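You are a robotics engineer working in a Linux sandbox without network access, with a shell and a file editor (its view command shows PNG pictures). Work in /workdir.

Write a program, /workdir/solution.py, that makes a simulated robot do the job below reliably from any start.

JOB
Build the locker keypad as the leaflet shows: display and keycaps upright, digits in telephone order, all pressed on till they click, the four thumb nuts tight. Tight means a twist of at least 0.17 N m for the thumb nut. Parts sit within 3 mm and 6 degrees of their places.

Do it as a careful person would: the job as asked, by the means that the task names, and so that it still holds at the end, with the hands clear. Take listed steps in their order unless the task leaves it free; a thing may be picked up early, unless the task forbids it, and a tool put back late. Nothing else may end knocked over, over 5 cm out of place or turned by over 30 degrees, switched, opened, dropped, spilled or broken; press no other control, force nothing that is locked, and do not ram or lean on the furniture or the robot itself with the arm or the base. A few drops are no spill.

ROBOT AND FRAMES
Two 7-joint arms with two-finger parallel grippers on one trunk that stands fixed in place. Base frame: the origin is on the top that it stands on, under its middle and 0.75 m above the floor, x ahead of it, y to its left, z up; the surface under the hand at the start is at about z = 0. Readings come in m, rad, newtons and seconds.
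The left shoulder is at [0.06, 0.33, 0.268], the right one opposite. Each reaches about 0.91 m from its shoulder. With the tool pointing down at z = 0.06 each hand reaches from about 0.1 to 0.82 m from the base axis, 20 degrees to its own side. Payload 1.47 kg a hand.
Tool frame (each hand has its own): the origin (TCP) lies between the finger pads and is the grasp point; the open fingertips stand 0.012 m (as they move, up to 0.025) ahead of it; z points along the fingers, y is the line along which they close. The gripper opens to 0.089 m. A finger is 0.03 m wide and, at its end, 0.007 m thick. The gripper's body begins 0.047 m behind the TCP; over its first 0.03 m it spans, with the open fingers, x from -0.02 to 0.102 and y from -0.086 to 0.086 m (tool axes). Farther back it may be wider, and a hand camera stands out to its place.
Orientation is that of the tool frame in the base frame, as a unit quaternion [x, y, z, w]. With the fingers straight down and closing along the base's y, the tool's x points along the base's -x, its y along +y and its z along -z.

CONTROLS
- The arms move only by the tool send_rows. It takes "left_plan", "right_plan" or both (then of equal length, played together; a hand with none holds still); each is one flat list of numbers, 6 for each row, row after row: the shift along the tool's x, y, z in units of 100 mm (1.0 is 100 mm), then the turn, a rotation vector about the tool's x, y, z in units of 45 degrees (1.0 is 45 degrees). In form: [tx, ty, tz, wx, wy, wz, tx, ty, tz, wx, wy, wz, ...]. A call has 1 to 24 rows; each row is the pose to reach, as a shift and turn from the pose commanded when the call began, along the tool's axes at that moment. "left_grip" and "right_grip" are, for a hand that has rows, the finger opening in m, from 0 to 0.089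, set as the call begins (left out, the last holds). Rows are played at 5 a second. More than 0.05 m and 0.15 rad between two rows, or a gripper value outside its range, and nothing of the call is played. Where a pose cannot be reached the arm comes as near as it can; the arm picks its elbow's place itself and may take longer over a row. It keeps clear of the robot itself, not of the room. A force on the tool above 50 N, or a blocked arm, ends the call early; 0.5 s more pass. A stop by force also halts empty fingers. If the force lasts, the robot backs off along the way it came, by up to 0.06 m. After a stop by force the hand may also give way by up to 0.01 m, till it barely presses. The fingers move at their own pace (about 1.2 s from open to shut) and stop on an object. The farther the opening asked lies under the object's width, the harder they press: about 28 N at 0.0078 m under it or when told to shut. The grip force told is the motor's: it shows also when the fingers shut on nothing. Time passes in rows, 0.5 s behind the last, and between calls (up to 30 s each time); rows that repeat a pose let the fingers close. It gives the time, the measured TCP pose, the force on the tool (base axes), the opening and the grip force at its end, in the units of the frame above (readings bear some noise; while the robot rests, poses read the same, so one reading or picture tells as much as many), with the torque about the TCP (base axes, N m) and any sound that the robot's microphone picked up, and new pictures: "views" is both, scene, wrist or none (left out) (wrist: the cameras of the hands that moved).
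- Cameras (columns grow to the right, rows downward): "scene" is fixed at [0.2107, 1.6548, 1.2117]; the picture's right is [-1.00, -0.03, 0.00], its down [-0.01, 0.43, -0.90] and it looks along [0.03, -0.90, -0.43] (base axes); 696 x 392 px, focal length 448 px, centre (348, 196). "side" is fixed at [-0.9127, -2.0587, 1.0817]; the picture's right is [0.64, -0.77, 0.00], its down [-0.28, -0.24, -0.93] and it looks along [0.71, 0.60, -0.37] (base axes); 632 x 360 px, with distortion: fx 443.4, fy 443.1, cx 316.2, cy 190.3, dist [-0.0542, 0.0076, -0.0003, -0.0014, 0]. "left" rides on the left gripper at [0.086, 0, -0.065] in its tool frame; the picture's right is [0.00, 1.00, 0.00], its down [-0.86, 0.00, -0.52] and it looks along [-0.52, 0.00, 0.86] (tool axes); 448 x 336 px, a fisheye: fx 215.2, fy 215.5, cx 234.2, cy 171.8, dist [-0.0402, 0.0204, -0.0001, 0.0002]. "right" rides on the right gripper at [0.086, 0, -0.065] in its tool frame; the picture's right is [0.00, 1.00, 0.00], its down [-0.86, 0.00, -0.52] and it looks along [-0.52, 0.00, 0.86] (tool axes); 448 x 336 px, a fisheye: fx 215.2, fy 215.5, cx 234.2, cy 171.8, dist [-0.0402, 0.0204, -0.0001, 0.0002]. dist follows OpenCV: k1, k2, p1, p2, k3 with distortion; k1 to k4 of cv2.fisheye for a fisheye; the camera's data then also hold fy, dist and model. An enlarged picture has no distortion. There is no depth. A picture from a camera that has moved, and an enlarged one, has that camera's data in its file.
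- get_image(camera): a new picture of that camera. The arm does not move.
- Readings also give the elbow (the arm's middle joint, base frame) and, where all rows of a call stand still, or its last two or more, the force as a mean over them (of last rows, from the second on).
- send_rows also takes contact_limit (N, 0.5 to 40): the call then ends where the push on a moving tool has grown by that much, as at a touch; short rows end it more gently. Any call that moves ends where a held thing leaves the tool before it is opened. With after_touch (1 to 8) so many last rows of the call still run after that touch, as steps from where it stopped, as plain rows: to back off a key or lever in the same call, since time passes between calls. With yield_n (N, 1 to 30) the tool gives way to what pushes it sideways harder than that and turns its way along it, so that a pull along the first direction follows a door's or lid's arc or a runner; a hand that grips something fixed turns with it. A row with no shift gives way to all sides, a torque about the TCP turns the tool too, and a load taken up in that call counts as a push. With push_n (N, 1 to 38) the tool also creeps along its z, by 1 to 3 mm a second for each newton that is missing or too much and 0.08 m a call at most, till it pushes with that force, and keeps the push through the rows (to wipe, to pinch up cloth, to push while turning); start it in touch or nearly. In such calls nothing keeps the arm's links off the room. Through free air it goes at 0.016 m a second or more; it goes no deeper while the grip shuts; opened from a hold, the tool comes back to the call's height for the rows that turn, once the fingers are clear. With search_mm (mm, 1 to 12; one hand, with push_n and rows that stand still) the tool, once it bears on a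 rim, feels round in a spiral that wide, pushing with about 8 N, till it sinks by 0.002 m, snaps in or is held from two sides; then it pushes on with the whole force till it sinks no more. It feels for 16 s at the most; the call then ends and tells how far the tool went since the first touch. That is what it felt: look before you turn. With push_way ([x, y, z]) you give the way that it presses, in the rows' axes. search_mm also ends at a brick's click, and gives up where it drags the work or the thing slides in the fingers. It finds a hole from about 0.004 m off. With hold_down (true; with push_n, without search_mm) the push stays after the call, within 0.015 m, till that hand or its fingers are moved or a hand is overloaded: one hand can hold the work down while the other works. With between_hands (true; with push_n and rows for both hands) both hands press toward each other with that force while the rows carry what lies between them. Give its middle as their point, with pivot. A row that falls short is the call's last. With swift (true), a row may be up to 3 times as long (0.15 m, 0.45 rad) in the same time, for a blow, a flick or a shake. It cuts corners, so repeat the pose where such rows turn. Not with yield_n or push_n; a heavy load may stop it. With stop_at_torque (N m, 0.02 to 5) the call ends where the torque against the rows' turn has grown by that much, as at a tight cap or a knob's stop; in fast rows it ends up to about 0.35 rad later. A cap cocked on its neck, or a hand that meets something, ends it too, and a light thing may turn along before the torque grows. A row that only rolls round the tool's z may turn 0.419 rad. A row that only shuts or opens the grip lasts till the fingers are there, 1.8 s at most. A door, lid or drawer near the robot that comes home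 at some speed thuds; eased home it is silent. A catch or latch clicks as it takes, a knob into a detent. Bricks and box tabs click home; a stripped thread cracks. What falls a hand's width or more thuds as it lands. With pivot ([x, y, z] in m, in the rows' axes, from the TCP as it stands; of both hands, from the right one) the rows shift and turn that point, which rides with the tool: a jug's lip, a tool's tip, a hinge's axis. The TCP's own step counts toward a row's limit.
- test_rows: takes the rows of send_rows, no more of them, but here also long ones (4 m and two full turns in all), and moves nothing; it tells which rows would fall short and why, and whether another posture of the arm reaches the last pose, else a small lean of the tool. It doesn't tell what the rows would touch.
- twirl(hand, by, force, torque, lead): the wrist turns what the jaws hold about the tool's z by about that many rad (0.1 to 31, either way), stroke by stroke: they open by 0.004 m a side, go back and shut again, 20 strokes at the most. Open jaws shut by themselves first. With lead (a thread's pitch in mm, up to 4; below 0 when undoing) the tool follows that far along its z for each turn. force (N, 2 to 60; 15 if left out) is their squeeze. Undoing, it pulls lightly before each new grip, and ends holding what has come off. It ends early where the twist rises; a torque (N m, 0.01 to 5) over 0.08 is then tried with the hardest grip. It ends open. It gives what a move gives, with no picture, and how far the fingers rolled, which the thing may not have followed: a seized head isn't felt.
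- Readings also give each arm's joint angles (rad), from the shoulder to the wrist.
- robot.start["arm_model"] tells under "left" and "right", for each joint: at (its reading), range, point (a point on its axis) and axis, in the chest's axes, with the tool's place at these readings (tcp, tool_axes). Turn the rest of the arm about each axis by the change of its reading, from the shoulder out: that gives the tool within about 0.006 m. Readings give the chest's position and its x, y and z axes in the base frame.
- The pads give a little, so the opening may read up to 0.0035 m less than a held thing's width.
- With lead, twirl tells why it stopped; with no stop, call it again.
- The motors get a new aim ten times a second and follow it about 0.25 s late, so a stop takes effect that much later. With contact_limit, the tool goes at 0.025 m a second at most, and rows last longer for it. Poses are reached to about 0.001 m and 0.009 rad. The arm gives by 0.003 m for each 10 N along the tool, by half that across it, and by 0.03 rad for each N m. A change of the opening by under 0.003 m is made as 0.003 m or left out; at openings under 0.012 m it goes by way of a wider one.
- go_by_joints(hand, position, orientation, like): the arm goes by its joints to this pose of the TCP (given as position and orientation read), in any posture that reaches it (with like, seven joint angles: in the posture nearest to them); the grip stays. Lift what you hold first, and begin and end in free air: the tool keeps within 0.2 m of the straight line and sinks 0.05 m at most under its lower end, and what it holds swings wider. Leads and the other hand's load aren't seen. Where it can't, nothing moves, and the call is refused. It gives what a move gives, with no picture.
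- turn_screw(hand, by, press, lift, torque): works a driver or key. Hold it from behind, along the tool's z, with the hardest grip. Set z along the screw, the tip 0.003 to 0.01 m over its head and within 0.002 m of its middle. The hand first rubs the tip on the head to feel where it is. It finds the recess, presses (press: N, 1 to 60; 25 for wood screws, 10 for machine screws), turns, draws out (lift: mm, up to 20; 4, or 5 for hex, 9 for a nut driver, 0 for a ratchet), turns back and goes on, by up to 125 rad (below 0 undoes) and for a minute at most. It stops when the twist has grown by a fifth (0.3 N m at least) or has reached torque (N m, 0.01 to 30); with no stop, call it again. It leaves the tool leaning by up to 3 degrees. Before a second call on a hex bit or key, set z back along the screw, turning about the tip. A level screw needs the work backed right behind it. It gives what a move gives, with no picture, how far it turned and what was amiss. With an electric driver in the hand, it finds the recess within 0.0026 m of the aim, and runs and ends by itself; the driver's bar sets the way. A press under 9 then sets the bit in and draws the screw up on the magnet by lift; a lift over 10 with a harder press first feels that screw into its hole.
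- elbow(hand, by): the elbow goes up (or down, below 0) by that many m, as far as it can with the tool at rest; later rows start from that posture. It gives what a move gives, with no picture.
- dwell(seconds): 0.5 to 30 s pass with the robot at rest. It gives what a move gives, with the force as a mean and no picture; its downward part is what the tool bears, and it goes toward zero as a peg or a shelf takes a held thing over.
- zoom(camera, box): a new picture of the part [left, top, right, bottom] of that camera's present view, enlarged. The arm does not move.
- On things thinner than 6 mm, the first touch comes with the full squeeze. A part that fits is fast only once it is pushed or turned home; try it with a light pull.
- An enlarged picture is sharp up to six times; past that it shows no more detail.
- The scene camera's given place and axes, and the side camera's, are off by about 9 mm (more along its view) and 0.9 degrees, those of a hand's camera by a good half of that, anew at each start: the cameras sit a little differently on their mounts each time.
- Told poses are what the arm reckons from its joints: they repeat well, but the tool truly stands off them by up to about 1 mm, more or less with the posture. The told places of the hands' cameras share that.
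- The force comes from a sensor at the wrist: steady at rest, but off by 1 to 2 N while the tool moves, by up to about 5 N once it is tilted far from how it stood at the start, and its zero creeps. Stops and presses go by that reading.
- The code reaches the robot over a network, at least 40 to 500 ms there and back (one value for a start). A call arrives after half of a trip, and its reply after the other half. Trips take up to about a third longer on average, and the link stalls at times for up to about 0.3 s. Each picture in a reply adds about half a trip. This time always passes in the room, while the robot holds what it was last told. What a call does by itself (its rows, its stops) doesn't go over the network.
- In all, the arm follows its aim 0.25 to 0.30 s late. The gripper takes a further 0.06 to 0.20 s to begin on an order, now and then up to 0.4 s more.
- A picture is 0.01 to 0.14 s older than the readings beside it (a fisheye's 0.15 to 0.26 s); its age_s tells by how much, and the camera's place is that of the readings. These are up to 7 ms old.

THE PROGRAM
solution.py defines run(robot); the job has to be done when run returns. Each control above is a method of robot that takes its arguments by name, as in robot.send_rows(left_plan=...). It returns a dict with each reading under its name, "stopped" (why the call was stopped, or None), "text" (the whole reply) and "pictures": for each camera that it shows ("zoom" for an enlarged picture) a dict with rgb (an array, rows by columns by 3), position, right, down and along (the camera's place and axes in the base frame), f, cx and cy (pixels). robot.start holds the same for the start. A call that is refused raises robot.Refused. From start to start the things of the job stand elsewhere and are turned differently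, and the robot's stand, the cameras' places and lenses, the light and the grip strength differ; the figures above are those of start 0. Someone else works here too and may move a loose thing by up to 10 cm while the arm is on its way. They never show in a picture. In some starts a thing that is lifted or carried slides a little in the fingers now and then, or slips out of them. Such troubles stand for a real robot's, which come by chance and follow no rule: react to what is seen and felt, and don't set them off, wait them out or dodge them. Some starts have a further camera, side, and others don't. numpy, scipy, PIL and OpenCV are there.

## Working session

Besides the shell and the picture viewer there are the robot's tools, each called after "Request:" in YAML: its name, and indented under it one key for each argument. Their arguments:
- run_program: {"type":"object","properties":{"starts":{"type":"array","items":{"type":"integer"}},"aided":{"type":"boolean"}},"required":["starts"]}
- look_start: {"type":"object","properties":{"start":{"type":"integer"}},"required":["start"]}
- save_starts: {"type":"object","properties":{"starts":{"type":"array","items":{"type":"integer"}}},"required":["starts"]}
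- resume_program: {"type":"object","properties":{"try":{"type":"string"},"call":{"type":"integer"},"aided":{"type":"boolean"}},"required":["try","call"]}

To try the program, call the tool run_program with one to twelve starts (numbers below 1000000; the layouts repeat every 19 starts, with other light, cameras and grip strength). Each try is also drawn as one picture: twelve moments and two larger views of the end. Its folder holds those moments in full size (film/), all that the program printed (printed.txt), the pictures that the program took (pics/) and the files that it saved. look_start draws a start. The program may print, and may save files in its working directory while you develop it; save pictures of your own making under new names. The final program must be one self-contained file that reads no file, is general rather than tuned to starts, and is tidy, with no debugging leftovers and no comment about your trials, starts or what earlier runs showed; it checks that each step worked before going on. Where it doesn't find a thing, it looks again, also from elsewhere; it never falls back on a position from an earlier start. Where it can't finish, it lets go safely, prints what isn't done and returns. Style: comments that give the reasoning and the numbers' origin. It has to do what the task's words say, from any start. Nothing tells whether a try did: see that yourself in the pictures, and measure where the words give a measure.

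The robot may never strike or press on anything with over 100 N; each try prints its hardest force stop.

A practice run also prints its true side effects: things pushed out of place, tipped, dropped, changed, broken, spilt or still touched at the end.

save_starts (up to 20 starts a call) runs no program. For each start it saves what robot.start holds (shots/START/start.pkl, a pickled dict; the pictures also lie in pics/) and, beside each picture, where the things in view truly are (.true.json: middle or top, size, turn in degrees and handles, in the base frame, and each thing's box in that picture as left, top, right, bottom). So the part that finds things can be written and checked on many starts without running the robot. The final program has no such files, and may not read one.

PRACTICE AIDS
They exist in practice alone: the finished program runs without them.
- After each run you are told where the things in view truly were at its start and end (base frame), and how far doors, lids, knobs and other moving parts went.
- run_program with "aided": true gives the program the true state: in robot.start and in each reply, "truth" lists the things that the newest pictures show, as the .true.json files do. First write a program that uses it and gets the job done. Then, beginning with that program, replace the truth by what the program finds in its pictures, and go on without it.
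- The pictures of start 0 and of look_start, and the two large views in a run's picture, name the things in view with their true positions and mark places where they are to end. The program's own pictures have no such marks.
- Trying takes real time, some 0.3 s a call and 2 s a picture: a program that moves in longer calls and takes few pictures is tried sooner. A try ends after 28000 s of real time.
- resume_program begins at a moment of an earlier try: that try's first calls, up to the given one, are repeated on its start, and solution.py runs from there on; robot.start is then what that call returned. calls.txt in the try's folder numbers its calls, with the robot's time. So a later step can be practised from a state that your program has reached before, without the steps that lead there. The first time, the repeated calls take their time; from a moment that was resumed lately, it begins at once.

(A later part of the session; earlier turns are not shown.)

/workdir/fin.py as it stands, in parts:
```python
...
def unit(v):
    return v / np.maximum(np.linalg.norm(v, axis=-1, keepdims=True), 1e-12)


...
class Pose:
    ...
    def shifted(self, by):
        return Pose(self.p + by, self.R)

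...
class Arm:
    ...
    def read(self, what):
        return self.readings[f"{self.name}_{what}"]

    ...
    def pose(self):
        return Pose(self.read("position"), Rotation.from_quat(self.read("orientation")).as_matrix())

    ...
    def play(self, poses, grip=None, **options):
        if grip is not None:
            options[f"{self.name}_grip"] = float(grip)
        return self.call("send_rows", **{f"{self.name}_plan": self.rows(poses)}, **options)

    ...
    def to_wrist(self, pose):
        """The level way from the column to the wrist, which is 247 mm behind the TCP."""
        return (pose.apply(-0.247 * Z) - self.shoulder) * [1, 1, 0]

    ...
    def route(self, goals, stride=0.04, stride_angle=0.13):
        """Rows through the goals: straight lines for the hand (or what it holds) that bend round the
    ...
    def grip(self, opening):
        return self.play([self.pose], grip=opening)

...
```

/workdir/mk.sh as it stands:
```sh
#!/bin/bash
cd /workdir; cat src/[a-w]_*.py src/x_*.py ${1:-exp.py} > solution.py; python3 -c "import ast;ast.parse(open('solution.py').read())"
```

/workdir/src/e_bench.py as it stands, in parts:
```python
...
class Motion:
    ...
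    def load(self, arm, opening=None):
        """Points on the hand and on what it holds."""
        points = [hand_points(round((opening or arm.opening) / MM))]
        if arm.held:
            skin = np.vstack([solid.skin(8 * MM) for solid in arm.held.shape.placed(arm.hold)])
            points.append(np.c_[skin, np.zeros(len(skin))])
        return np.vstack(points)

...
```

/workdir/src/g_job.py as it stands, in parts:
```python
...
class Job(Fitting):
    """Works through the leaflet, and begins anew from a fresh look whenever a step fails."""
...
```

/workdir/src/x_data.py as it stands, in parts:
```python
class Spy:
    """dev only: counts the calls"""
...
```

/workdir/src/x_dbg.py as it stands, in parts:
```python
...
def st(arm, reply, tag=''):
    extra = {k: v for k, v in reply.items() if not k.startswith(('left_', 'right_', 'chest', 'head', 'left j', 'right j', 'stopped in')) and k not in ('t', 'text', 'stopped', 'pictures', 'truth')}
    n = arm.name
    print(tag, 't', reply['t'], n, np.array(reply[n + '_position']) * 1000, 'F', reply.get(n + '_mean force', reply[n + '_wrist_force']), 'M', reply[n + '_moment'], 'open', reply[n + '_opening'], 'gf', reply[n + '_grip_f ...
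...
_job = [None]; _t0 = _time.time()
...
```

```bash
cd /workdir; sed -n 115,132p runs/044_start96/calls.txt | cut -c1-600; ls runs/044_start96 | head -50; cat src/x_dbg.py; cat expj.py; cat src/b_parts.py
```

```text
115 175.5 s zoom
116 175.8 s zoom
117 175.9 s zoom
118 177.7 s send_rows
119 179.1 s send_rows
120 180.3 s send_rows
121 183.6 s send_rows
122 185.8 s send_rows
123 187.3 s send_rows
124 189.3 s send_rows
125 189.4 s test_rows
126 191.4 s send_rows
127 191.5 s zoom
128 191.7 s test_rows
129 193.7 s send_rows
130 193.7 s zoom
131 194.2 s test_rows
132 199.4 s send_rows
calls.txt
ck1067.pkl
ck1115.pkl
ck1167.pkl
ck1197.pkl
ck1224.pkl
ck124.pkl
ck314.pkl
ck428.pkl
ck492.pkl
ck625.pkl
ck698.pkl
ck726.pkl
ck755.pkl
ck782.pkl
ck888.pkl
ck919.pkl
ck92.pkl
ck947.pkl
ck973.pkl
film
film.png
log.txt
o001_survey.jpg
o002_survey.jpg
o003_survey.jpg
o004_survey.jpg
o005_survey.jpg
o006_survey.jpg
o007_survey.jpg
o008_survey.jpg
o009_big.jpg
o010_big.jpg
o011_last.jpg
o012_hold.jpg
o013_hold.jpg
o014_keypad.jpg
o015_keypad.jpg
o016_keypad.jpg
o017_seated.jpg
o018_seated.jpg
o019_examine.jpg
o020_examine.jpg
o021_examine.jpg
o022_last.jpg
o023_hold.jpg
o024_hold.jpg
o025_keypad.jpg
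o026_keypad.jpg
o027_big.jpg


import pickle as _pickle
np.set_printoptions(suppress=True, linewidth=170, precision=2)
def ps(pose):
    lean = np.degrees(swing(Z, pose.R[:, 2]))
    return '(%.2f %.2f %.2f | yaw %.2f lean %.2f %.2f)' % (*(pose.p * 1000), np.degrees(pose.yaw), lean[0], lean[1])
def st(arm, reply, tag=''):
    extra = {k: v for k, v in reply.items() if not k.startswith(('left_', 'right_', 'chest', 'head', 'left j', 'right j', 'stopped in')) and k not in ('t', 'text', 'stopped', 'pictures', 'truth')}
    n = arm.name
    print(tag, 't', reply['t'], n, np.array(reply[n + '_position']) * 1000, 'F', reply.get(n + '_mean force', reply[n + '_wrist_force']), 'M', reply[n + '_moment'], 'open', reply[n + '_opening'], 'gf', reply[n + '_grip_force'], 'STOP ' + reply['stopped'][:90] if reply['stopped'] else '', extra or '')
_n = [0]
def overlay(view, items, tag='', scale=2):
    im = cv2.resize(view.image.astype(np.uint8)[:, :, ::-1], None, fx=scale, fy=scale, interpolation=cv2.INTER_CUBIC)
    for k, (shape, pose) in enumerate(items):
        pts = visible_edges(shape, pose, view, ())[0]
        for u in view.project(pts):
            cv2.circle(im, tuple(np.round(((u + .5) * scale - .5) * 16).astype(int)), 18, [(0, 0, 255), (255, 0, 255), (0, 255, 255)][k % 3], -1, cv2.LINE_AA, 4)
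    cv2.putText(im, tag, (4, im.shape[0] - 6), 0, 0.6, (0, 255, 255), 1)
    return im
def save(view, items, tag=''):
    _n[0] += 1
    cv2.imwrite('o%03d_%s.jpg' % (_n[0], tag), overlay(view, items, tag))
    dump(view, 'v%03d_%s.pkl' % (_n[0], tag))
def dump(view, name):
    a = view.arm
    _pickle.dump(dict(rgb=cv2.imencode('.png', view.image.astype(np.uint8))[1], f=view.f, centre=view.centre, told=(view.told.p, view.told.R), camera=(view.camera.p, view.camera.R), tool=(view.fingers[0].pose.p, view.fingers[0].pose.R), opening=view.fingers[1].low[1] * 2), open(name, 'wb'))
class FakeArm:
    def __init__(self): self.mount = None
def load(name, arm=None):
    d = _pickle.load(open(name, 'rb'))
    if d['rgb'].ndim < 3: d['rgb'] = cv2.imdecode(d['rgb'], 1)
    told, cam = Pose(*d['told']), Pose(*d['camera'])
    pic = dict(rgb=d['rgb'], f=d['f'], cx=d['centre'][0] + .5, cy=d['centre'][1] + .5, position=told.p, right=told.R[:, 0], down=told.R[:, 1], along=told.R[:, 2])
    arm = arm or FakeArm()
    if arm.mount is None: arm.mount = told.inverse() @ cam
    arm.pose, arm.opening = Pose(*d['tool']), d['opening']
    v = View(pic, arm); v.rgb = d['rgb']; v.tool = arm.pose; v.name = name.split('/')[-1]
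    return v
import time as _time
_job = [None]; _t0 = _time.time()
def log(*a):
    j = _job[0]
    print('[%d %.0f %.0f]' % (j.left.robot.count, j.left.readings['t'], _time.time() - _t0) if j else '', *a)
def hs(h):
    return '(%.1f %.1f %.1f | p %.1f r %.1f)' % (*(h.p * 1000), np.degrees(np.arctan2(h.R[0, 2], -h.R[2, 2])), np.degrees(np.arcsin(np.clip(h.R[1, 2], -1, 1))))
def note(views, shape, pose, tag):
    for v in views:
        _n[0] += 1
        cv2.imwrite('o%03d_%s.jpg' % (_n[0], tag), overlay(v, [(shape, pose)], '%d %s' % (_n[0], tag), 1), [cv2.IMWRITE_JPEG_QUALITY, 88])
        dump(v, 'v%03d_%s_%s.pkl' % (_n[0], v.arm.name, tag))
        _pickle.dump((shape.name, pose.p, pose.R), open('p%03d.pkl' % _n[0], 'wb'))
_SH = lambda: {s.name: s for s in (HOUSING, BOARD, PLATE, DISPLAY, CAP, NUT)}
def checkpoint(job):
    def P(p): return dict(shape=p.shape.name, p=p.pose.p, R=p.pose.R, rough=p.rough, label=p.label, done=p.done)
    _pickle.dump(dict(mat=(job.mat.p, job.mat.R), mounts=[(a.mount.p, a.mount.R) for a in job.arms], loose=[P(p) for p in job.loose], fitted=[P(p) for p in job.fitted],
                      model=job.left.robot.start['arm_model'], lens=[a.lens for a in job.arms], count=job.left.robot.count), open('ck%d.pkl' % job.left.robot.count, 'wb'))
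    import resource; log('CHECKPOINT', job.left.robot.count, len(job.fitted), 'rss', resource.getrusage(0).ru_maxrss // 1024, 'cpu', round(_time.process_time()))
def restore(job, d):
    def Q(e):
        p = Part(_SH()[e['shape']], Pose(e['p'], e['R']), e['rough']); p.label = e['label']; p.done = e.get('done', True); return p
    job.mat = Pose(*d['mat']); job.loose = [Q(e) for e in d['loose']]; job.fitted = [Q(e) for e in d['fitted']]
    for a, m in zip(job.arms, d['mounts']): a.mount = Pose(*m)
    job.stale = False

def run(robot):
    s = robot.start
    np.set_printoptions(precision=4)
    print(s['t'], s['left_position'], s['left_orientation'], s['left_joint angles'], s['left_elbow'], s['right_joint angles'])
    if s['t'] < 400:
        r = robot.get_image(camera='left')
        for t in r['truth'] if isinstance(r['truth'], list) else r['truth'].items():
            if any(w in str(t) for w in ('housing', 'plate', 'board', 'display')): print(str(t)[:300])
        return
    print(robot.test_rows(left_plan=[0, 0, 0, 0, 0, 2.0])['text'])
    print(robot.test_rows(left_plan=[0, 0, 0, 0, 0, -2.0])['text'])


# ---------------------------------------------------------------- the parts
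# Sizes are in mm, as measured on the parts with the hand cameras. Each part's x points to
# the top of the keypad, its y to the left and its z out of its face.

def line(a, b, count, margin=0.15):
    """Points along an edge, each with the edge's direction."""
    a, b = np.array(a, float) * MM, np.array(b, float) * MM
    along = np.linspace(margin, 1 - margin, count)[:, None]
    return np.c_[a + along * (b - a), np.tile(unit(b - a), (count, 1))]


def outline(corners, z, step, margin=0.15):
    ends = zip(corners, corners[1:] + corners[:1])
    return np.vstack([line((*a, z), (*b, z), max(2, round(np.hypot(*np.subtract(a, b)) / step)), margin)
                      for a, b in ends])


def rectangle(x, y, z, half_x, half_y, step, margin=0.15):
    return outline([(x + half_x, y - half_y), (x + half_x, y + half_y),
                    (x - half_x, y + half_y), (x - half_x, y - half_y)], z, step, margin)


def circle(x, y, z, radius, count):
    a = np.arange(count) * 2 * np.pi / count
    return np.c_[np.c_[x + radius * np.cos(a), y + radius * np.sin(a), np.full(count, z)] * MM,
                 -np.sin(a), np.cos(a), np.zeros(count)]


class Shape:
    """What the camera should see of a part: sharp edges, thin bright lines, and the blocks
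    that hide them and that the hand has to keep clear of."""

    def __init__(self, name, edges, solids, lines=()):
        self.name, self.solids = name, solids
        self.points = np.vstack([*edges, *lines])
        self.thin = np.arange(len(self.points)) >= sum(map(len, edges))

    def placed(self, pose):
        return [solid.moved(pose) for solid in self.solids]

    def depth(self, R):
        """How far the part reaches down below its origin when turned like this."""
        return -min((solid.corners @ R[2]).min() for solid in self.solids)

    def seen_from(self, eye):
        """Edge points and directions in the part's frame, and which are thin lines."""
        shown = ~hidden(self.points[:, :3], eye, self.solids)
        return self.points[shown], self.thin[shown]

    def edges_from(self, eyes):
        """Edge points, their directions and their weights for each of many eyes."""
        edges = self.seen_from(eyes[0])[0].astype(np.float32)
        return edges[:, :3], edges[:, 3:], 1.0


class SmallShape(Shape):
    """A convex part, whose edges each lie between two faces. An edge is an outline where one
    face is turned to the eye and the other away; between two seen faces it is only a crease.
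    Each row of edges: point, direction, the faces' normals, rounding, weight as a crease."""

    def __init__(self, name, edges, solids):
        self.name, self.solids, self.table = name, solids, np.vstack(edges)
        self.points, self.first, self.second, self.rounding, self.crease = np.split(self.table, [6, 9, 12, 13], 1)

    def facing(self, eyes):
        a, b = (eyes @ normal.T - (self.points[:, :3] * normal).sum(1) for normal in (self.first, self.second))
        return a, b, (a * b < 0) + (np.minimum(a, b) > 0) * self.crease[:, 0]

    def seen_from(self, eye):
        a, b, weights = self.facing(eye)
        # On a rounded edge the outline runs where the line of sight grazes it.
        normal = unit(np.where((a * b < 0)[:, None], abs(b)[:, None] * self.first + abs(a)[:, None] * self.second,
                               self.first + self.second))
        edges = np.c_[self.points[:, :3] + self.rounding * (normal - self.first - self.second), self.points[:, 3:]]
        return edges[weights > 0.5], np.zeros((weights > 0.5).sum(), bool)

    def edges_from(self, eyes):
        points = self.points[:, :3] - 0.35 * self.rounding * (self.first + self.second)
        weights = self.facing(eyes)[2]
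        used = np.argsort(-weights)[:, :(weights > 0).sum(1).max()]
        return np.float32(points)[used], np.float32(self.points)[used, 3:], np.float32(np.take_along_axis(weights, used, 1))


def between(edges, first, second, rounding=0.0, crease=1.0):
    return np.hstack([edges, *(np.broadcast_to(v, (len(edges), 3)) for v in (first, second)),
                      np.tile([rounding * MM, crease], (len(edges), 1))])


def rounded_box(half, rounding, step, crease):
    edges = []
    for k, a, b in itertools.product(range(3), (1, -1), (1, -1)):
        along, first, second = np.roll(np.eye(3), -k, 0) * [[1], [a], [b]]
        middle = (first + second) * half
        edges.append(between(line(middle - along * half, middle + along * half, round(2 * half[k] / step)),
                             first, second, rounding, crease))
    return edges


def rim(z, radius, count, first, second, crease=1.0):
    """A round edge between two faces whose normals rise by these angles (degrees)."""
    edges = circle(0, 0, z, radius, count)
    normals = [unit(edges[:, :3] * [1, 1, 0]) * np.cos(rise * DEG) + Z * np.sin(rise * DEG) for rise in (first, second)]
    return between(edges, *normals, crease=crease)


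def hidden(points, eye, solids, shrink=0.4 * MM):
    covered = np.zeros(points.shape[:-1], bool)
    for solid in solids:
        covered |= solid.hides(points, eye, shrink)
    return covered


KEY_ORDER = "123456789C0K"  # K is the green OK key
KEY_PLACES = [(40 - 44 * row, 44 - 44 * column) for row in range(4) for column in range(3)]
STUD_PLACES = [(137, 66), (137, -66), (-137, 66), (-137, -66)]

# The housing's origin is the middle of its underside.
HOUSING = Shape(
    "housing",
    [rectangle(0, 0, 26, 149.7, 84.7, 8, 0.03), rectangle(0, 0, 26, 124, 72, 8, 0.03),
     outline([(22.5, -7.1), (22.5, 7.1), (45, 7.1), (45, 20.3), (67.8, 0), (45, -20.3), (45, -7.1)], 6.3, 2.5),
     *[rectangle(x, 0, 11.7, 4.8, 59.6, 12) for x in (-90, 0, 90)]],
    [block((-150, 150), (72 * s, 85 * s), (0, 26)) for s in (1, -1)]
    + [block((124 * s, 150 * s), (-85, 85), (0, 26)) for s in (1, -1)]
    + [block((-150, 150), (-85, 85), (0, 6)), block((150, 166), (-9, 9), (4, 22))]
    + [block((x - 3, x + 3), (y - 3, y + 3), (26, 41)) for x, y in STUD_PLACES])

# The board's origin is the middle of its upper face.
BOARD = Shape(
    "circuit board",
    [rectangle(0, 0, 0, 120, 68, 7, 0.03), rectangle(102, 0, 7, 3.9, 20, 5),
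     *[rectangle(x, y, 23.7, 2.9, 2.9, 3, 0.33) for x, y in KEY_PLACES],
     *[rectangle(x, y, 10, 7.75, 7.75, 7, 0.3) for x, y in KEY_PLACES]],
    [block((-120, 120), (-68, 68), (-2, 0)), block((98, 106), (-20, 20), (0, 7))]
    + [block((x - 8, x + 8), (y - 8, y + 8), (0, 10)) for x, y in KEY_PLACES]
    + [block((x - 3, x + 3), (y - 3, y + 3), (10, 24)) for x, y in KEY_PLACES],
    [rectangle(94.1, 0, 0, 21.1, 45.9, 8), *[rectangle(x, y, 0, 10.4, 10.4, 7, 0.25) for x, y in KEY_PLACES]])

# The plate's origin is the middle of its upper face; a flange stands on each long side.
PLATE = Shape(
    "front plate",
    [rectangle(0, 0, 0, 149.8, 84.7, 8, 0.03), rectangle(94, 0, 0, 22.7, 47.6, 6),
     *[rectangle(x, y, 0, 9.1, 9.1, 6, 0.25) for x, y in KEY_PLACES],
     *[circle(x, y, 0, 3.3, 8) for x, y in STUD_PLACES]],
    [block((-150, 150), (-85, 85), (-2.5, 0))] + [block((-85, 85), (82.5 * s, 85 * s), (0, 27.5)) for s in (1, -1)])

# The origins of cap and display are their middles. A cap has a square socket underneath.
CAP = SmallShape("keycap", rounded_box(np.array([14, 14, 8]), 1.5, 3.5, 0.4), [block((-14, 14), (-14, 14), (-8, 8))])
DISPLAY = SmallShape(
    "display", [*rounded_box(np.array([20, 45, 9]), 1.0, 7, 0.1), between(rectangle(0, 0, 9, 14.7, 39.85, 5, 0.1), Z, Z)],
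    [block((-20, 20), (-45, 45), (-9, 9))])

# A nut's origin is the middle of its knurled and chamfered disc, which stands on a boss.
# The disc hides the boss from 40 degrees above the level on.
NUT = SmallShape(
    "thumb nut",
    [*[rim(5.65 * s, 11.33, 24, 90 * s, 45 * s) for s in (1, -1)], *[rim(4.3 * s, 12.35, 24, 45 * s, 0, 0) for s in (1, -1)],
     rim(-9.5, 6.45, 12, -90, -50), rim(5.65, 2.75, 10, 90, 90), rim(-9.5, 2.75, 10, -90, -90),
     *[between(line(turn(a * Z) @ (12.45, 0, -4.3), turn(a * Z) @ (12.45, 0, 4.3), 3, 0.25),
               turn((a - 0.2) * Z) @ X, turn((a + 0.2) * Z) @ X, crease=0) for a in np.arange(16) * np.pi / 8]],
    disc(12.4, (-5.3, 5.3)) + [block((-5, 5), (-5, 5), (-9.5, 0))])

# The mat's origin is the middle of its near upper edge.
MAT = Shape(
    "mat",
    [line((0, -450, z), (0, 450, z), 60, 0.02) for z in (0, -12)]
    + [line((0, y, z), (400, y, z), 25, 0.03) for y in (-450, 450) for z in (0, -12)],
    [block((0, 535), (-450, 450), (-12, 0))])

# What is fixed, in the mat's frame: the table, the battens under the plate, the leaflet (leaning
# back by 31 degrees), the parcel locker, the window sill and the wall.
FLOORS = [*MAT.solids, block((-250, 545), (-605, 605), (-50, -12))]
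BATTENS = [block((43, 56), (157, 311), (0, 8)), block((281, 294), (157, 311), (0, 8))]
ROOM = [block((0, 150), (-213, 213), (0, 330)).moved(Pose((0.329, 0, 0), turn(31.2 * DEG * Y))),
        block((85, 600), (-1500, -635), (-700, 1000)), block((450, 600), (-400, 800), (330, 450)),
        block((545, 700), (-1500, 1500), (-700, 1500))]
MAT_TOP = 0.012
```

```bash
cd /workdir; python3 - <<'E'
import cv2,numpy as np,pickle,glob
ims=[]
for n in (25,26,32,33):
    f=glob.glob(f'runs/044_start96/v{n:03d}_*')[0]; print(f)
    d=pickle.load(open(f,'rb')); im=cv2.imdecode(d['rgb'],1); print(im.shape)
    ims.append(cv2.resize(im,(640,640)))
cv2.imwrite('m.png',np.vstack([np.hstack(ims[:2]),np.hstack(ims[2:])]))
E
ls runs/044_start96 | grep '^o0[23]'
```

```text
runs/044_start96/v025_left_keypad.pkl
(448, 448, 3)
runs/044_start96/v026_left_keypad.pkl
(448, 448, 3)
runs/044_start96/v032_left_keypad.pkl
(448, 448, 3)
runs/044_start96/v033_left_hold.pkl
(448, 448, 3)
o020_examine.jpg
o021_examine.jpg
o022_last.jpg
o023_hold.jpg
o024_hold.jpg
o025_keypad.jpg
o026_keypad.jpg
o027_big.jpg
o028_big.jpg
o029_last.jpg
o030_hold.jpg
o031_hold.jpg
o032_keypad.jpg
o033_hold.jpg
o034_hold.jpg
o035_keypad.jpg
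o036_hold.jpg
o037_hold.jpg
o038_keypad.jpg
o039_hold.jpg
```

View /workdir/m.png

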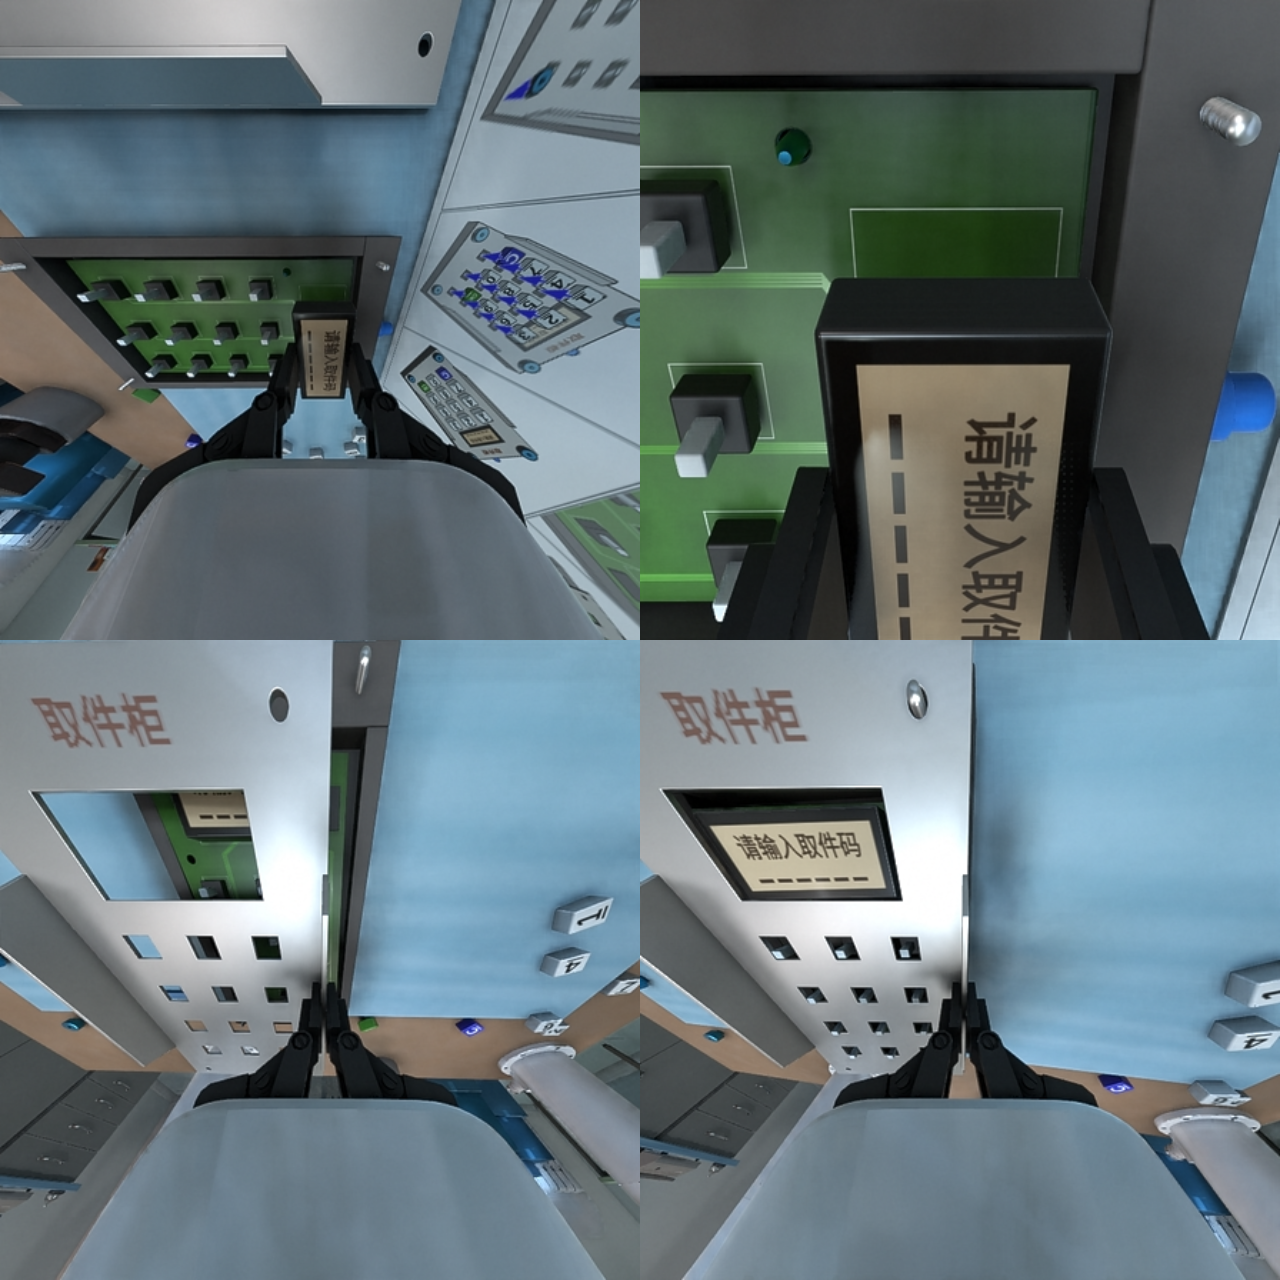

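```bash
cd /workdir; cat > expk.py <<'E'


def run(robot):
    job = _job[0] = Job(Spy(robot))
    arm = job.left
    def show(tag, reply):
        st(arm, reply, tag)
        r = robot.get_image(camera='left')
        for t in r['truth'] if isinstance(r['truth'], list) else r['truth'].items():
            if any(w in str(t)[:60] for w in ('housing', 'board', 'display')): print('     ', str(t)[:200])
    def quiet(tag, reply): st(arm, reply, tag)
    quiet('start', robot.start)
    quiet('release', arm.grip(0.044))
    away = unit(Z - arm.pose.R[:, 2])
    show('withdraw', arm.play(arm.route([arm.pose.shifted(0.015 * away), arm.pose.shifted(0.055 * away)], 0.01)))
E
sed -n 1,20p src/x_data.py | cut -c1-200
python3 - <<'E'
s=open('/workdir/expk.py').read()
s=s.replace("    job = _job[0] = Job(Spy(robot))\n","    d = _pickle.load(open('/workdir/runs/044_start96/ck92.pkl', 'rb')); robot = Spy(robot)\n    robot.start['arm_model'] = d['model']; robot.start['pictures'] = dict(zip(('left', 'right'), d['lens']))\n    job = _job[0] = Job(robot)\n")
open('/workdir/expk.py','w').write(s)
E
./mk.sh expk.py
```

```text
class Spy:
    """dev only: counts the calls"""
    def __init__(self, robot):
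        self.r = robot; self.start = dict(robot.start); self.Refused = robot.Refused; self.count = 0
    def __getattr__(self, k):
        f = getattr(self.r, k)
        def g(**a):
            self.count += 1
            r = f(**a)
            if r.get('heard') and 'snap' not in str(r['heard']): log('HEARD', r['heard'])
            if k == 'test_rows' and 'short' in r['text']: log('   test:', r['text'][:160].replace('\n', ' '))
            if k == 'elbow': log('   elbow')
            return r
        return g
```

Request:
resume_program:
  try: "044_start96"
  call: 122
  aided: true

```text
start 96: the program ran to its end; ended at 189 s after 3 calls; force stops 0; side effects: none; picture: runs/047_start96/film.png
truly, at the start (base frame, m): grey keypad housing middle [0.37, 0.18, 0.032], turned -90.0 degrees; green circuit board middle [0.36, -0.01, 0.025], turned -90.0 degrees; front plate middle [0.37, 0.415, 0.035], turned -90.0 degrees; display middle [0.472, 0.611, 0.021], turned 130.0 degrees; thumb nut middle [0.161, 0.454, 0.008], turned -119.0 degrees; thumb nut middle [0.164, 0.503, 0.008], turned -39.0 degrees; thumb nut middle [0.312, 0.579, 0.02], turned -97.0 degrees; thumb nut middle [0.16, 0.61, 0.008], turned 115.0 degrees; one keycap middle [0.374, -0.134, 0.02], turned 31.0 degrees; two keycap middle [0.176, -0.272, 0.008], turned 5.0 degrees; three keycap middle [0.532, -0.076, 0.02], turned 170.0 degrees; four keycap middle [0.317, -0.164, 0.02], turned 115.0 degrees; five keycap middle [0.55, -0.215, 0.02], turned 82.0 degrees; six keycap middle [0.204, -0.223, 0.02], turned 105.0 degrees; seven keycap middle [0.275, -0.289, 0.008], turned -78.0 degrees; eight keycap middle [0.445, -0.171, 0.02], turned -74.0 degrees
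truly, at the end (base frame, m): grey keypad housing middle [0.37, 0.18, 0.032], turned -90.0 degrees; green circuit board middle [0.36, 0.18, 0.043], turned -89.0 degrees; front plate middle [0.37, 0.415, 0.035], turned -90.0 degrees; display middle [0.454, 0.182, 0.041], turned -89.0 degrees; thumb nut middle [0.161, 0.454, 0.008], turned -119.0 degrees; thumb nut middle [0.164, 0.503, 0.008], turned -39.0 degrees; thumb nut middle [0.312, 0.579, 0.02], turned -97.0 degrees; thumb nut middle [0.16, 0.61, 0.008], turned 115.0 degrees; one keycap middle [0.374, -0.134, 0.02], turned 31.0 degrees; two keycap middle [0.176, -0.272, 0.008], turned 5.0 degrees; three keycap middle [0.532, -0.076, 0.02], turned 170.0 degrees; four keycap middle [0.317, -0.164, 0.02], turned 115.0 degrees; five keycap middle [0.55, -0.215, 0.02], turned 82.0 degrees; six keycap middle [0.204, -0.223, 0.02], turned 105.0 degrees; seven keycap middle [0.275, -0.289, 0.008], turned -78.0 degrees; eight keycap middle [0.445, -0.171, 0.02], turned -74.0 degrees
start t 185.8 left [455.3 179.   58.9] F [-1.48, 0.38, 19.92] M [-0.14, 0.31, 0.02] open 0.04 gf 27.8  {'heard': 'snap', 'arm_model': {'left': {'at': [0.95923, -0.48642, -0.33528, 2.19754, -0.15935, 1.40831, -2.4583], 'range': [[-3.05433, 3.05433], [-2.02458, 2.05949], [-3.05433, 3.05433], [-0.05236, 3.15905], [-3.05433, 3.05433], [-1.65806, 3.10669], [-3.05433, 3.05433]], 'point': [[0.06, 0.33, 0.0], [0.06, 0.33, 0.0], [-0.0186, 0.4422, 0.259], [0.0207, 0.4162, 0.2822], [0.2994, 0.2036, 0.3027], [0.2994, 0.2036, 0.3027], [0.3585, 0.1556, 0.2057]], 'axis': [[0.0, 0.0, -1.0], [0.8188, 0.5741, 0.0], [0.2684, -0.3828, -0.884], [0.6062, 0.7803, -0.1538], [-0.7638, 0.6251, 0.1609], [0.6337, 0.7735, 0.0029], [-0.0025, -0.0017, 1.0]], 'slides': [False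, False, False, False, False, False, False], 'tcp': [0.3588, 0.1559, 0.0559], 'tool_axes': [[-1.0, 0.003, -0.0025], [0.003, 1.0, 0.0017], [0.0025, 0.0017, -1.0]]}, 'right': {'at': [0.83636, -0.26791, -0.16598, 1.96611, -0.04276, 1.43955, -2.46179], 'range': [[-3.05433, 3.05433], [-2.02458, 2.05949], [-3.05433, 3.05433], [-0.05236, 3.15905], [-3.05433, 3.05433], [-1.65806, 3.10669], [-3.05433, 3.05433]], 'point': [[0.06, -0.33, 0.0], [0.06, -0.33, 0.0], [0.008, -0.3876, 0.2826], [0.0479, -0.3563, 0.2963], [0.3215, -0.1386, 0.3284], [0.3215, -0.1386, 0.3284], [0.3805, -0.0905, 0.2314]], 'axis': [[0.0, 0.0, 1.0], [-0.7422, 0.6702, 0.0], [-0.1774, -0.1965, 0.9643], [-0.6252, 0.7792, 0.0437], [0.7697, 0.6249, -0.1305], [-0.6302, 0.7765, 0.0013], [-0.0005, 0.0013, -1.0]], 'slides': [False, False, False, False, False, False, False], 'tcp': [0.3804, -0.0904, 0.0816], 'tool_axes': [[-1.0, -0.0019, 0.0005], [-0.0019, 1.0, 0.0013], [-0.0005, 0.0013, -1.0]]}}}
release t 187.3 left [455.1 179.1  58.9] F [0.2, 0.01, 0.15] M [-0.02, 0.02, 0.0] open 0.0439 gf 0.0  
withdraw t 189.3 left [449.3 181.1 100.2] F [0.1, 0.1, -0.1] M [-0.01, 0.01, 0.0] open 0.0439 gf 0.2  
      {'name': 'grey keypad housing', 'centre': [0.37, 0.18, 0.032], 'size': [0.17, 0.316, 0.04], 'yaw': -90.0, 'tilt': 0, 'foot_top_z': [0.012, 0.052]}
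      {'name': 'green circuit board', 'centre': [0.36, 0.18, 0.043], 'size': [0.136, 0.24, 0.026], 'yaw': -89.0, 'tilt': 6, 'foot_top_z': [0.023, 0.063]}
      {'name': 'display', 'centre': [0.454, 0.182, 0.041], 'size': [0.09, 0.04, 0.018], 'yaw': -89.0, 'tilt': 6, 'foot_top_z': [0.028, 0.055]}
```

```bash
cd /workdir; cat > expk.py <<'E'


def run(robot):
    d = _pickle.load(open('/workdir/runs/044_start96/ck92.pkl', 'rb')); robot = Spy(robot)
    robot.start['arm_model'] = d['model']; robot.start['pictures'] = dict(zip(('left', 'right'), d['lens']))
    job = _job[0] = Job(robot)
    arm = job.left
    def quiet(tag, reply): st(arm, {k: v for k, v in reply.items() if k != 'arm_model'}, tag)
    print(robot.start['text'][:900])
    quiet('start', robot.start)
    way = unit(-Z - 0.45 * unit(arm.to_wrist(arm.pose)))
    r = arm.play([arm.pose] * 4, push_n=2, push_way=[float(v) for v in arm.pose.R.T @ way])
    quiet('ease', r); print(r['text'][:500])
    r = arm.grip(0.044)
    quiet('release', r); print(r['text'][:500])
    away = unit(Z - arm.pose.R[:, 2])
    quiet('withdraw', arm.play(arm.route([arm.pose.shifted(0.015 * away), arm.pose.shifted(0.055 * away)], 0.01)))
E
./mk.sh expk.py
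```

```text
(no output)
```

Request:
resume_program:
  try: "044_start96"
  call: 122

```text
start 96: the program ran to its end; ended at 190 s after 3 calls; force stops 0; side effects: none; picture: runs/048_start96/film.png
truly, at the start (base frame, m): grey keypad housing middle [0.37, 0.18, 0.032], turned -90.0 degrees; green circuit board middle [0.36, -0.01, 0.025], turned -90.0 degrees; front plate middle [0.37, 0.415, 0.035], turned -90.0 degrees; display middle [0.472, 0.611, 0.021], turned 130.0 degrees; thumb nut middle [0.161, 0.454, 0.008], turned -119.0 degrees; thumb nut middle [0.164, 0.503, 0.008], turned -39.0 degrees; thumb nut middle [0.312, 0.579, 0.02], turned -97.0 degrees; thumb nut middle [0.16, 0.61, 0.008], turned 115.0 degrees; one keycap middle [0.374, -0.134, 0.02], turned 31.0 degrees; two keycap middle [0.176, -0.272, 0.008], turned 5.0 degrees; three keycap middle [0.532, -0.076, 0.02], turned 170.0 degrees; four keycap middle [0.317, -0.164, 0.02], turned 115.0 degrees; five keycap middle [0.55, -0.215, 0.02], turned 82.0 degrees; six keycap middle [0.204, -0.223, 0.02], turned 105.0 degrees; seven keycap middle [0.275, -0.289, 0.008], turned -78.0 degrees; eight keycap middle [0.445, -0.171, 0.02], turned -74.0 degrees
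truly, at the end (base frame, m): grey keypad housing middle [0.37, 0.18, 0.032], turned -90.0 degrees; green circuit board middle [0.362, 0.181, 0.037], turned -90.0 degrees; front plate middle [0.37, 0.415, 0.035], turned -90.0 degrees; display middle [0.456, 0.181, 0.035], turned -90.0 degrees; thumb nut middle [0.161, 0.454, 0.008], turned -119.0 degrees; thumb nut middle [0.164, 0.503, 0.008], turned -39.0 degrees; thumb nut middle [0.312, 0.579, 0.02], turned -97.0 degrees; thumb nut middle [0.16, 0.61, 0.008], turned 115.0 degrees; one keycap middle [0.374, -0.134, 0.02], turned 31.0 degrees; two keycap middle [0.176, -0.272, 0.008], turned 5.0 degrees; three keycap middle [0.532, -0.076, 0.02], turned 170.0 degrees; four keycap middle [0.317, -0.164, 0.02], turned 115.0 degrees; five keycap middle [0.55, -0.215, 0.02], turned 82.0 degrees; six keycap middle [0.204, -0.223, 0.02], turned 105.0 degrees; seven keycap middle [0.275, -0.289, 0.008], turned -78.0 degrees; eight keycap middle [0.445, -0.171, 0.02], turned -74.0 degrees
t: 185.8
left_position: [0.4553, 0.179, 0.0589]
left_orientation: [0.71, 0.704, 0.007, 0.007]
left_wrist_force: [-2.3, 0.8, 25.4]
left_mean force: [-1.48, 0.38, 19.92]
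left_moment: [-0.14, 0.31, 0.02]
left_opening: 0.04
left_grip_force: 27.8
left_joint angles: [0.283, 0.14, 0.084, 2.433, -0.033, 0.55, 1.957]
left_elbow: [0.1481, 0.3001, 0.551]
right_position: [0.3405, -0.2814, 0.2815]
right_orientation: [0.709, 0.705, -0.002, 0.002]
right_wrist_force: [0.1, 0.0, -0.1]
right_mean force: [-0.04, 0.18, -0.19]
right_moment: [0.0, 0.01, 0.0]
right_opening: 0.0396
right_grip_force: 0.1
right_joint angles: [0.513, -0.702, -0.255, 2.468, -0.171, 1.363, -1.213]
right_elbow: [-0.0648, -0.4151, 0.525]
left joints allow a turn about the tool's z of: [5.76, -1.047]
chest position: [-0.0002, -0.0, 0.2681]
chest axes: [[1.0, 0.0, 0.0004], [0.0, 1.0, 0.0001], [-0.0004, -0.0001, 1.0]]
head pan, tilt: [0.
start t 185.8 left [455.3 179.   58.9] F [-1.48, 0.38, 19.92] M [-0.14, 0.31, 0.02] open 0.04 gf 27.8  {'heard': 'snap'}
ease t 187.2 left [455.3 179.1  59. ] F [0.55, -0.46, 6.79] M [-0.33, -0.14, 0.01] open 0.04 gf 28.0  
t: 187.2
left_position: [0.4553, 0.1791, 0.059]
left_orientation: [0.71, 0.705, 0.006, 0.006]
left_wrist_force: [0.3, -1.2, 2.3]
left_mean force: [0.55, -0.46, 6.79]
left_moment: [-0.33, -0.14, 0.01]
left_opening: 0.04
left_grip_force: 28.0
left_joint angles: [0.283, 0.14, 0.082, 2.431, -0.033, 0.555, 1.957]
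left_elbow: [0.1481, 0.3001, 0.551]
right_position: [0.3406, -0.2813, 0.2815]
right_orientation: [0.709, 0.705, -0.002, 0.002]
right_wrist_force: [0.0, 0.1, -0.1]
right_mean force: [-0.03, 0
release t 188.2 left [454.5 179.5  57.9] F [0.11, -0.39, 1.04] M [-0.03, 0.01, 0.0] open 0.0439 gf 0.0  
t: 188.2
left_position: [0.4545, 0.1795, 0.0579]
left_orientation: [0.71, 0.704, 0.008, 0.002]
left_wrist_force: [0.2, 0.2, 0.2]
left_mean force: [0.11, -0.39, 1.04]
left_moment: [-0.03, 0.01, 0.0]
left_opening: 0.0439
left_grip_force: 0.0
left_joint angles: [0.286, 0.143, 0.08, 2.429, -0.045, 0.56, 1.967]
left_elbow: [0.149, 0.3001, 0.551]
right_position: [0.3406, -0.2813, 0.2814]
right_orientation: [0.709, 0.705, -0.002, 0.002]
right_wrist_force: [0.0, 0.2, -0.4]
right_mean force: [-0.03, 0.14
withdraw t 190.2 left [454.7 179.1 113.4] F [0.1, 0.0, 0.1] M [0.0, 0.0, 0.0] open 0.0439 gf 0.0
```

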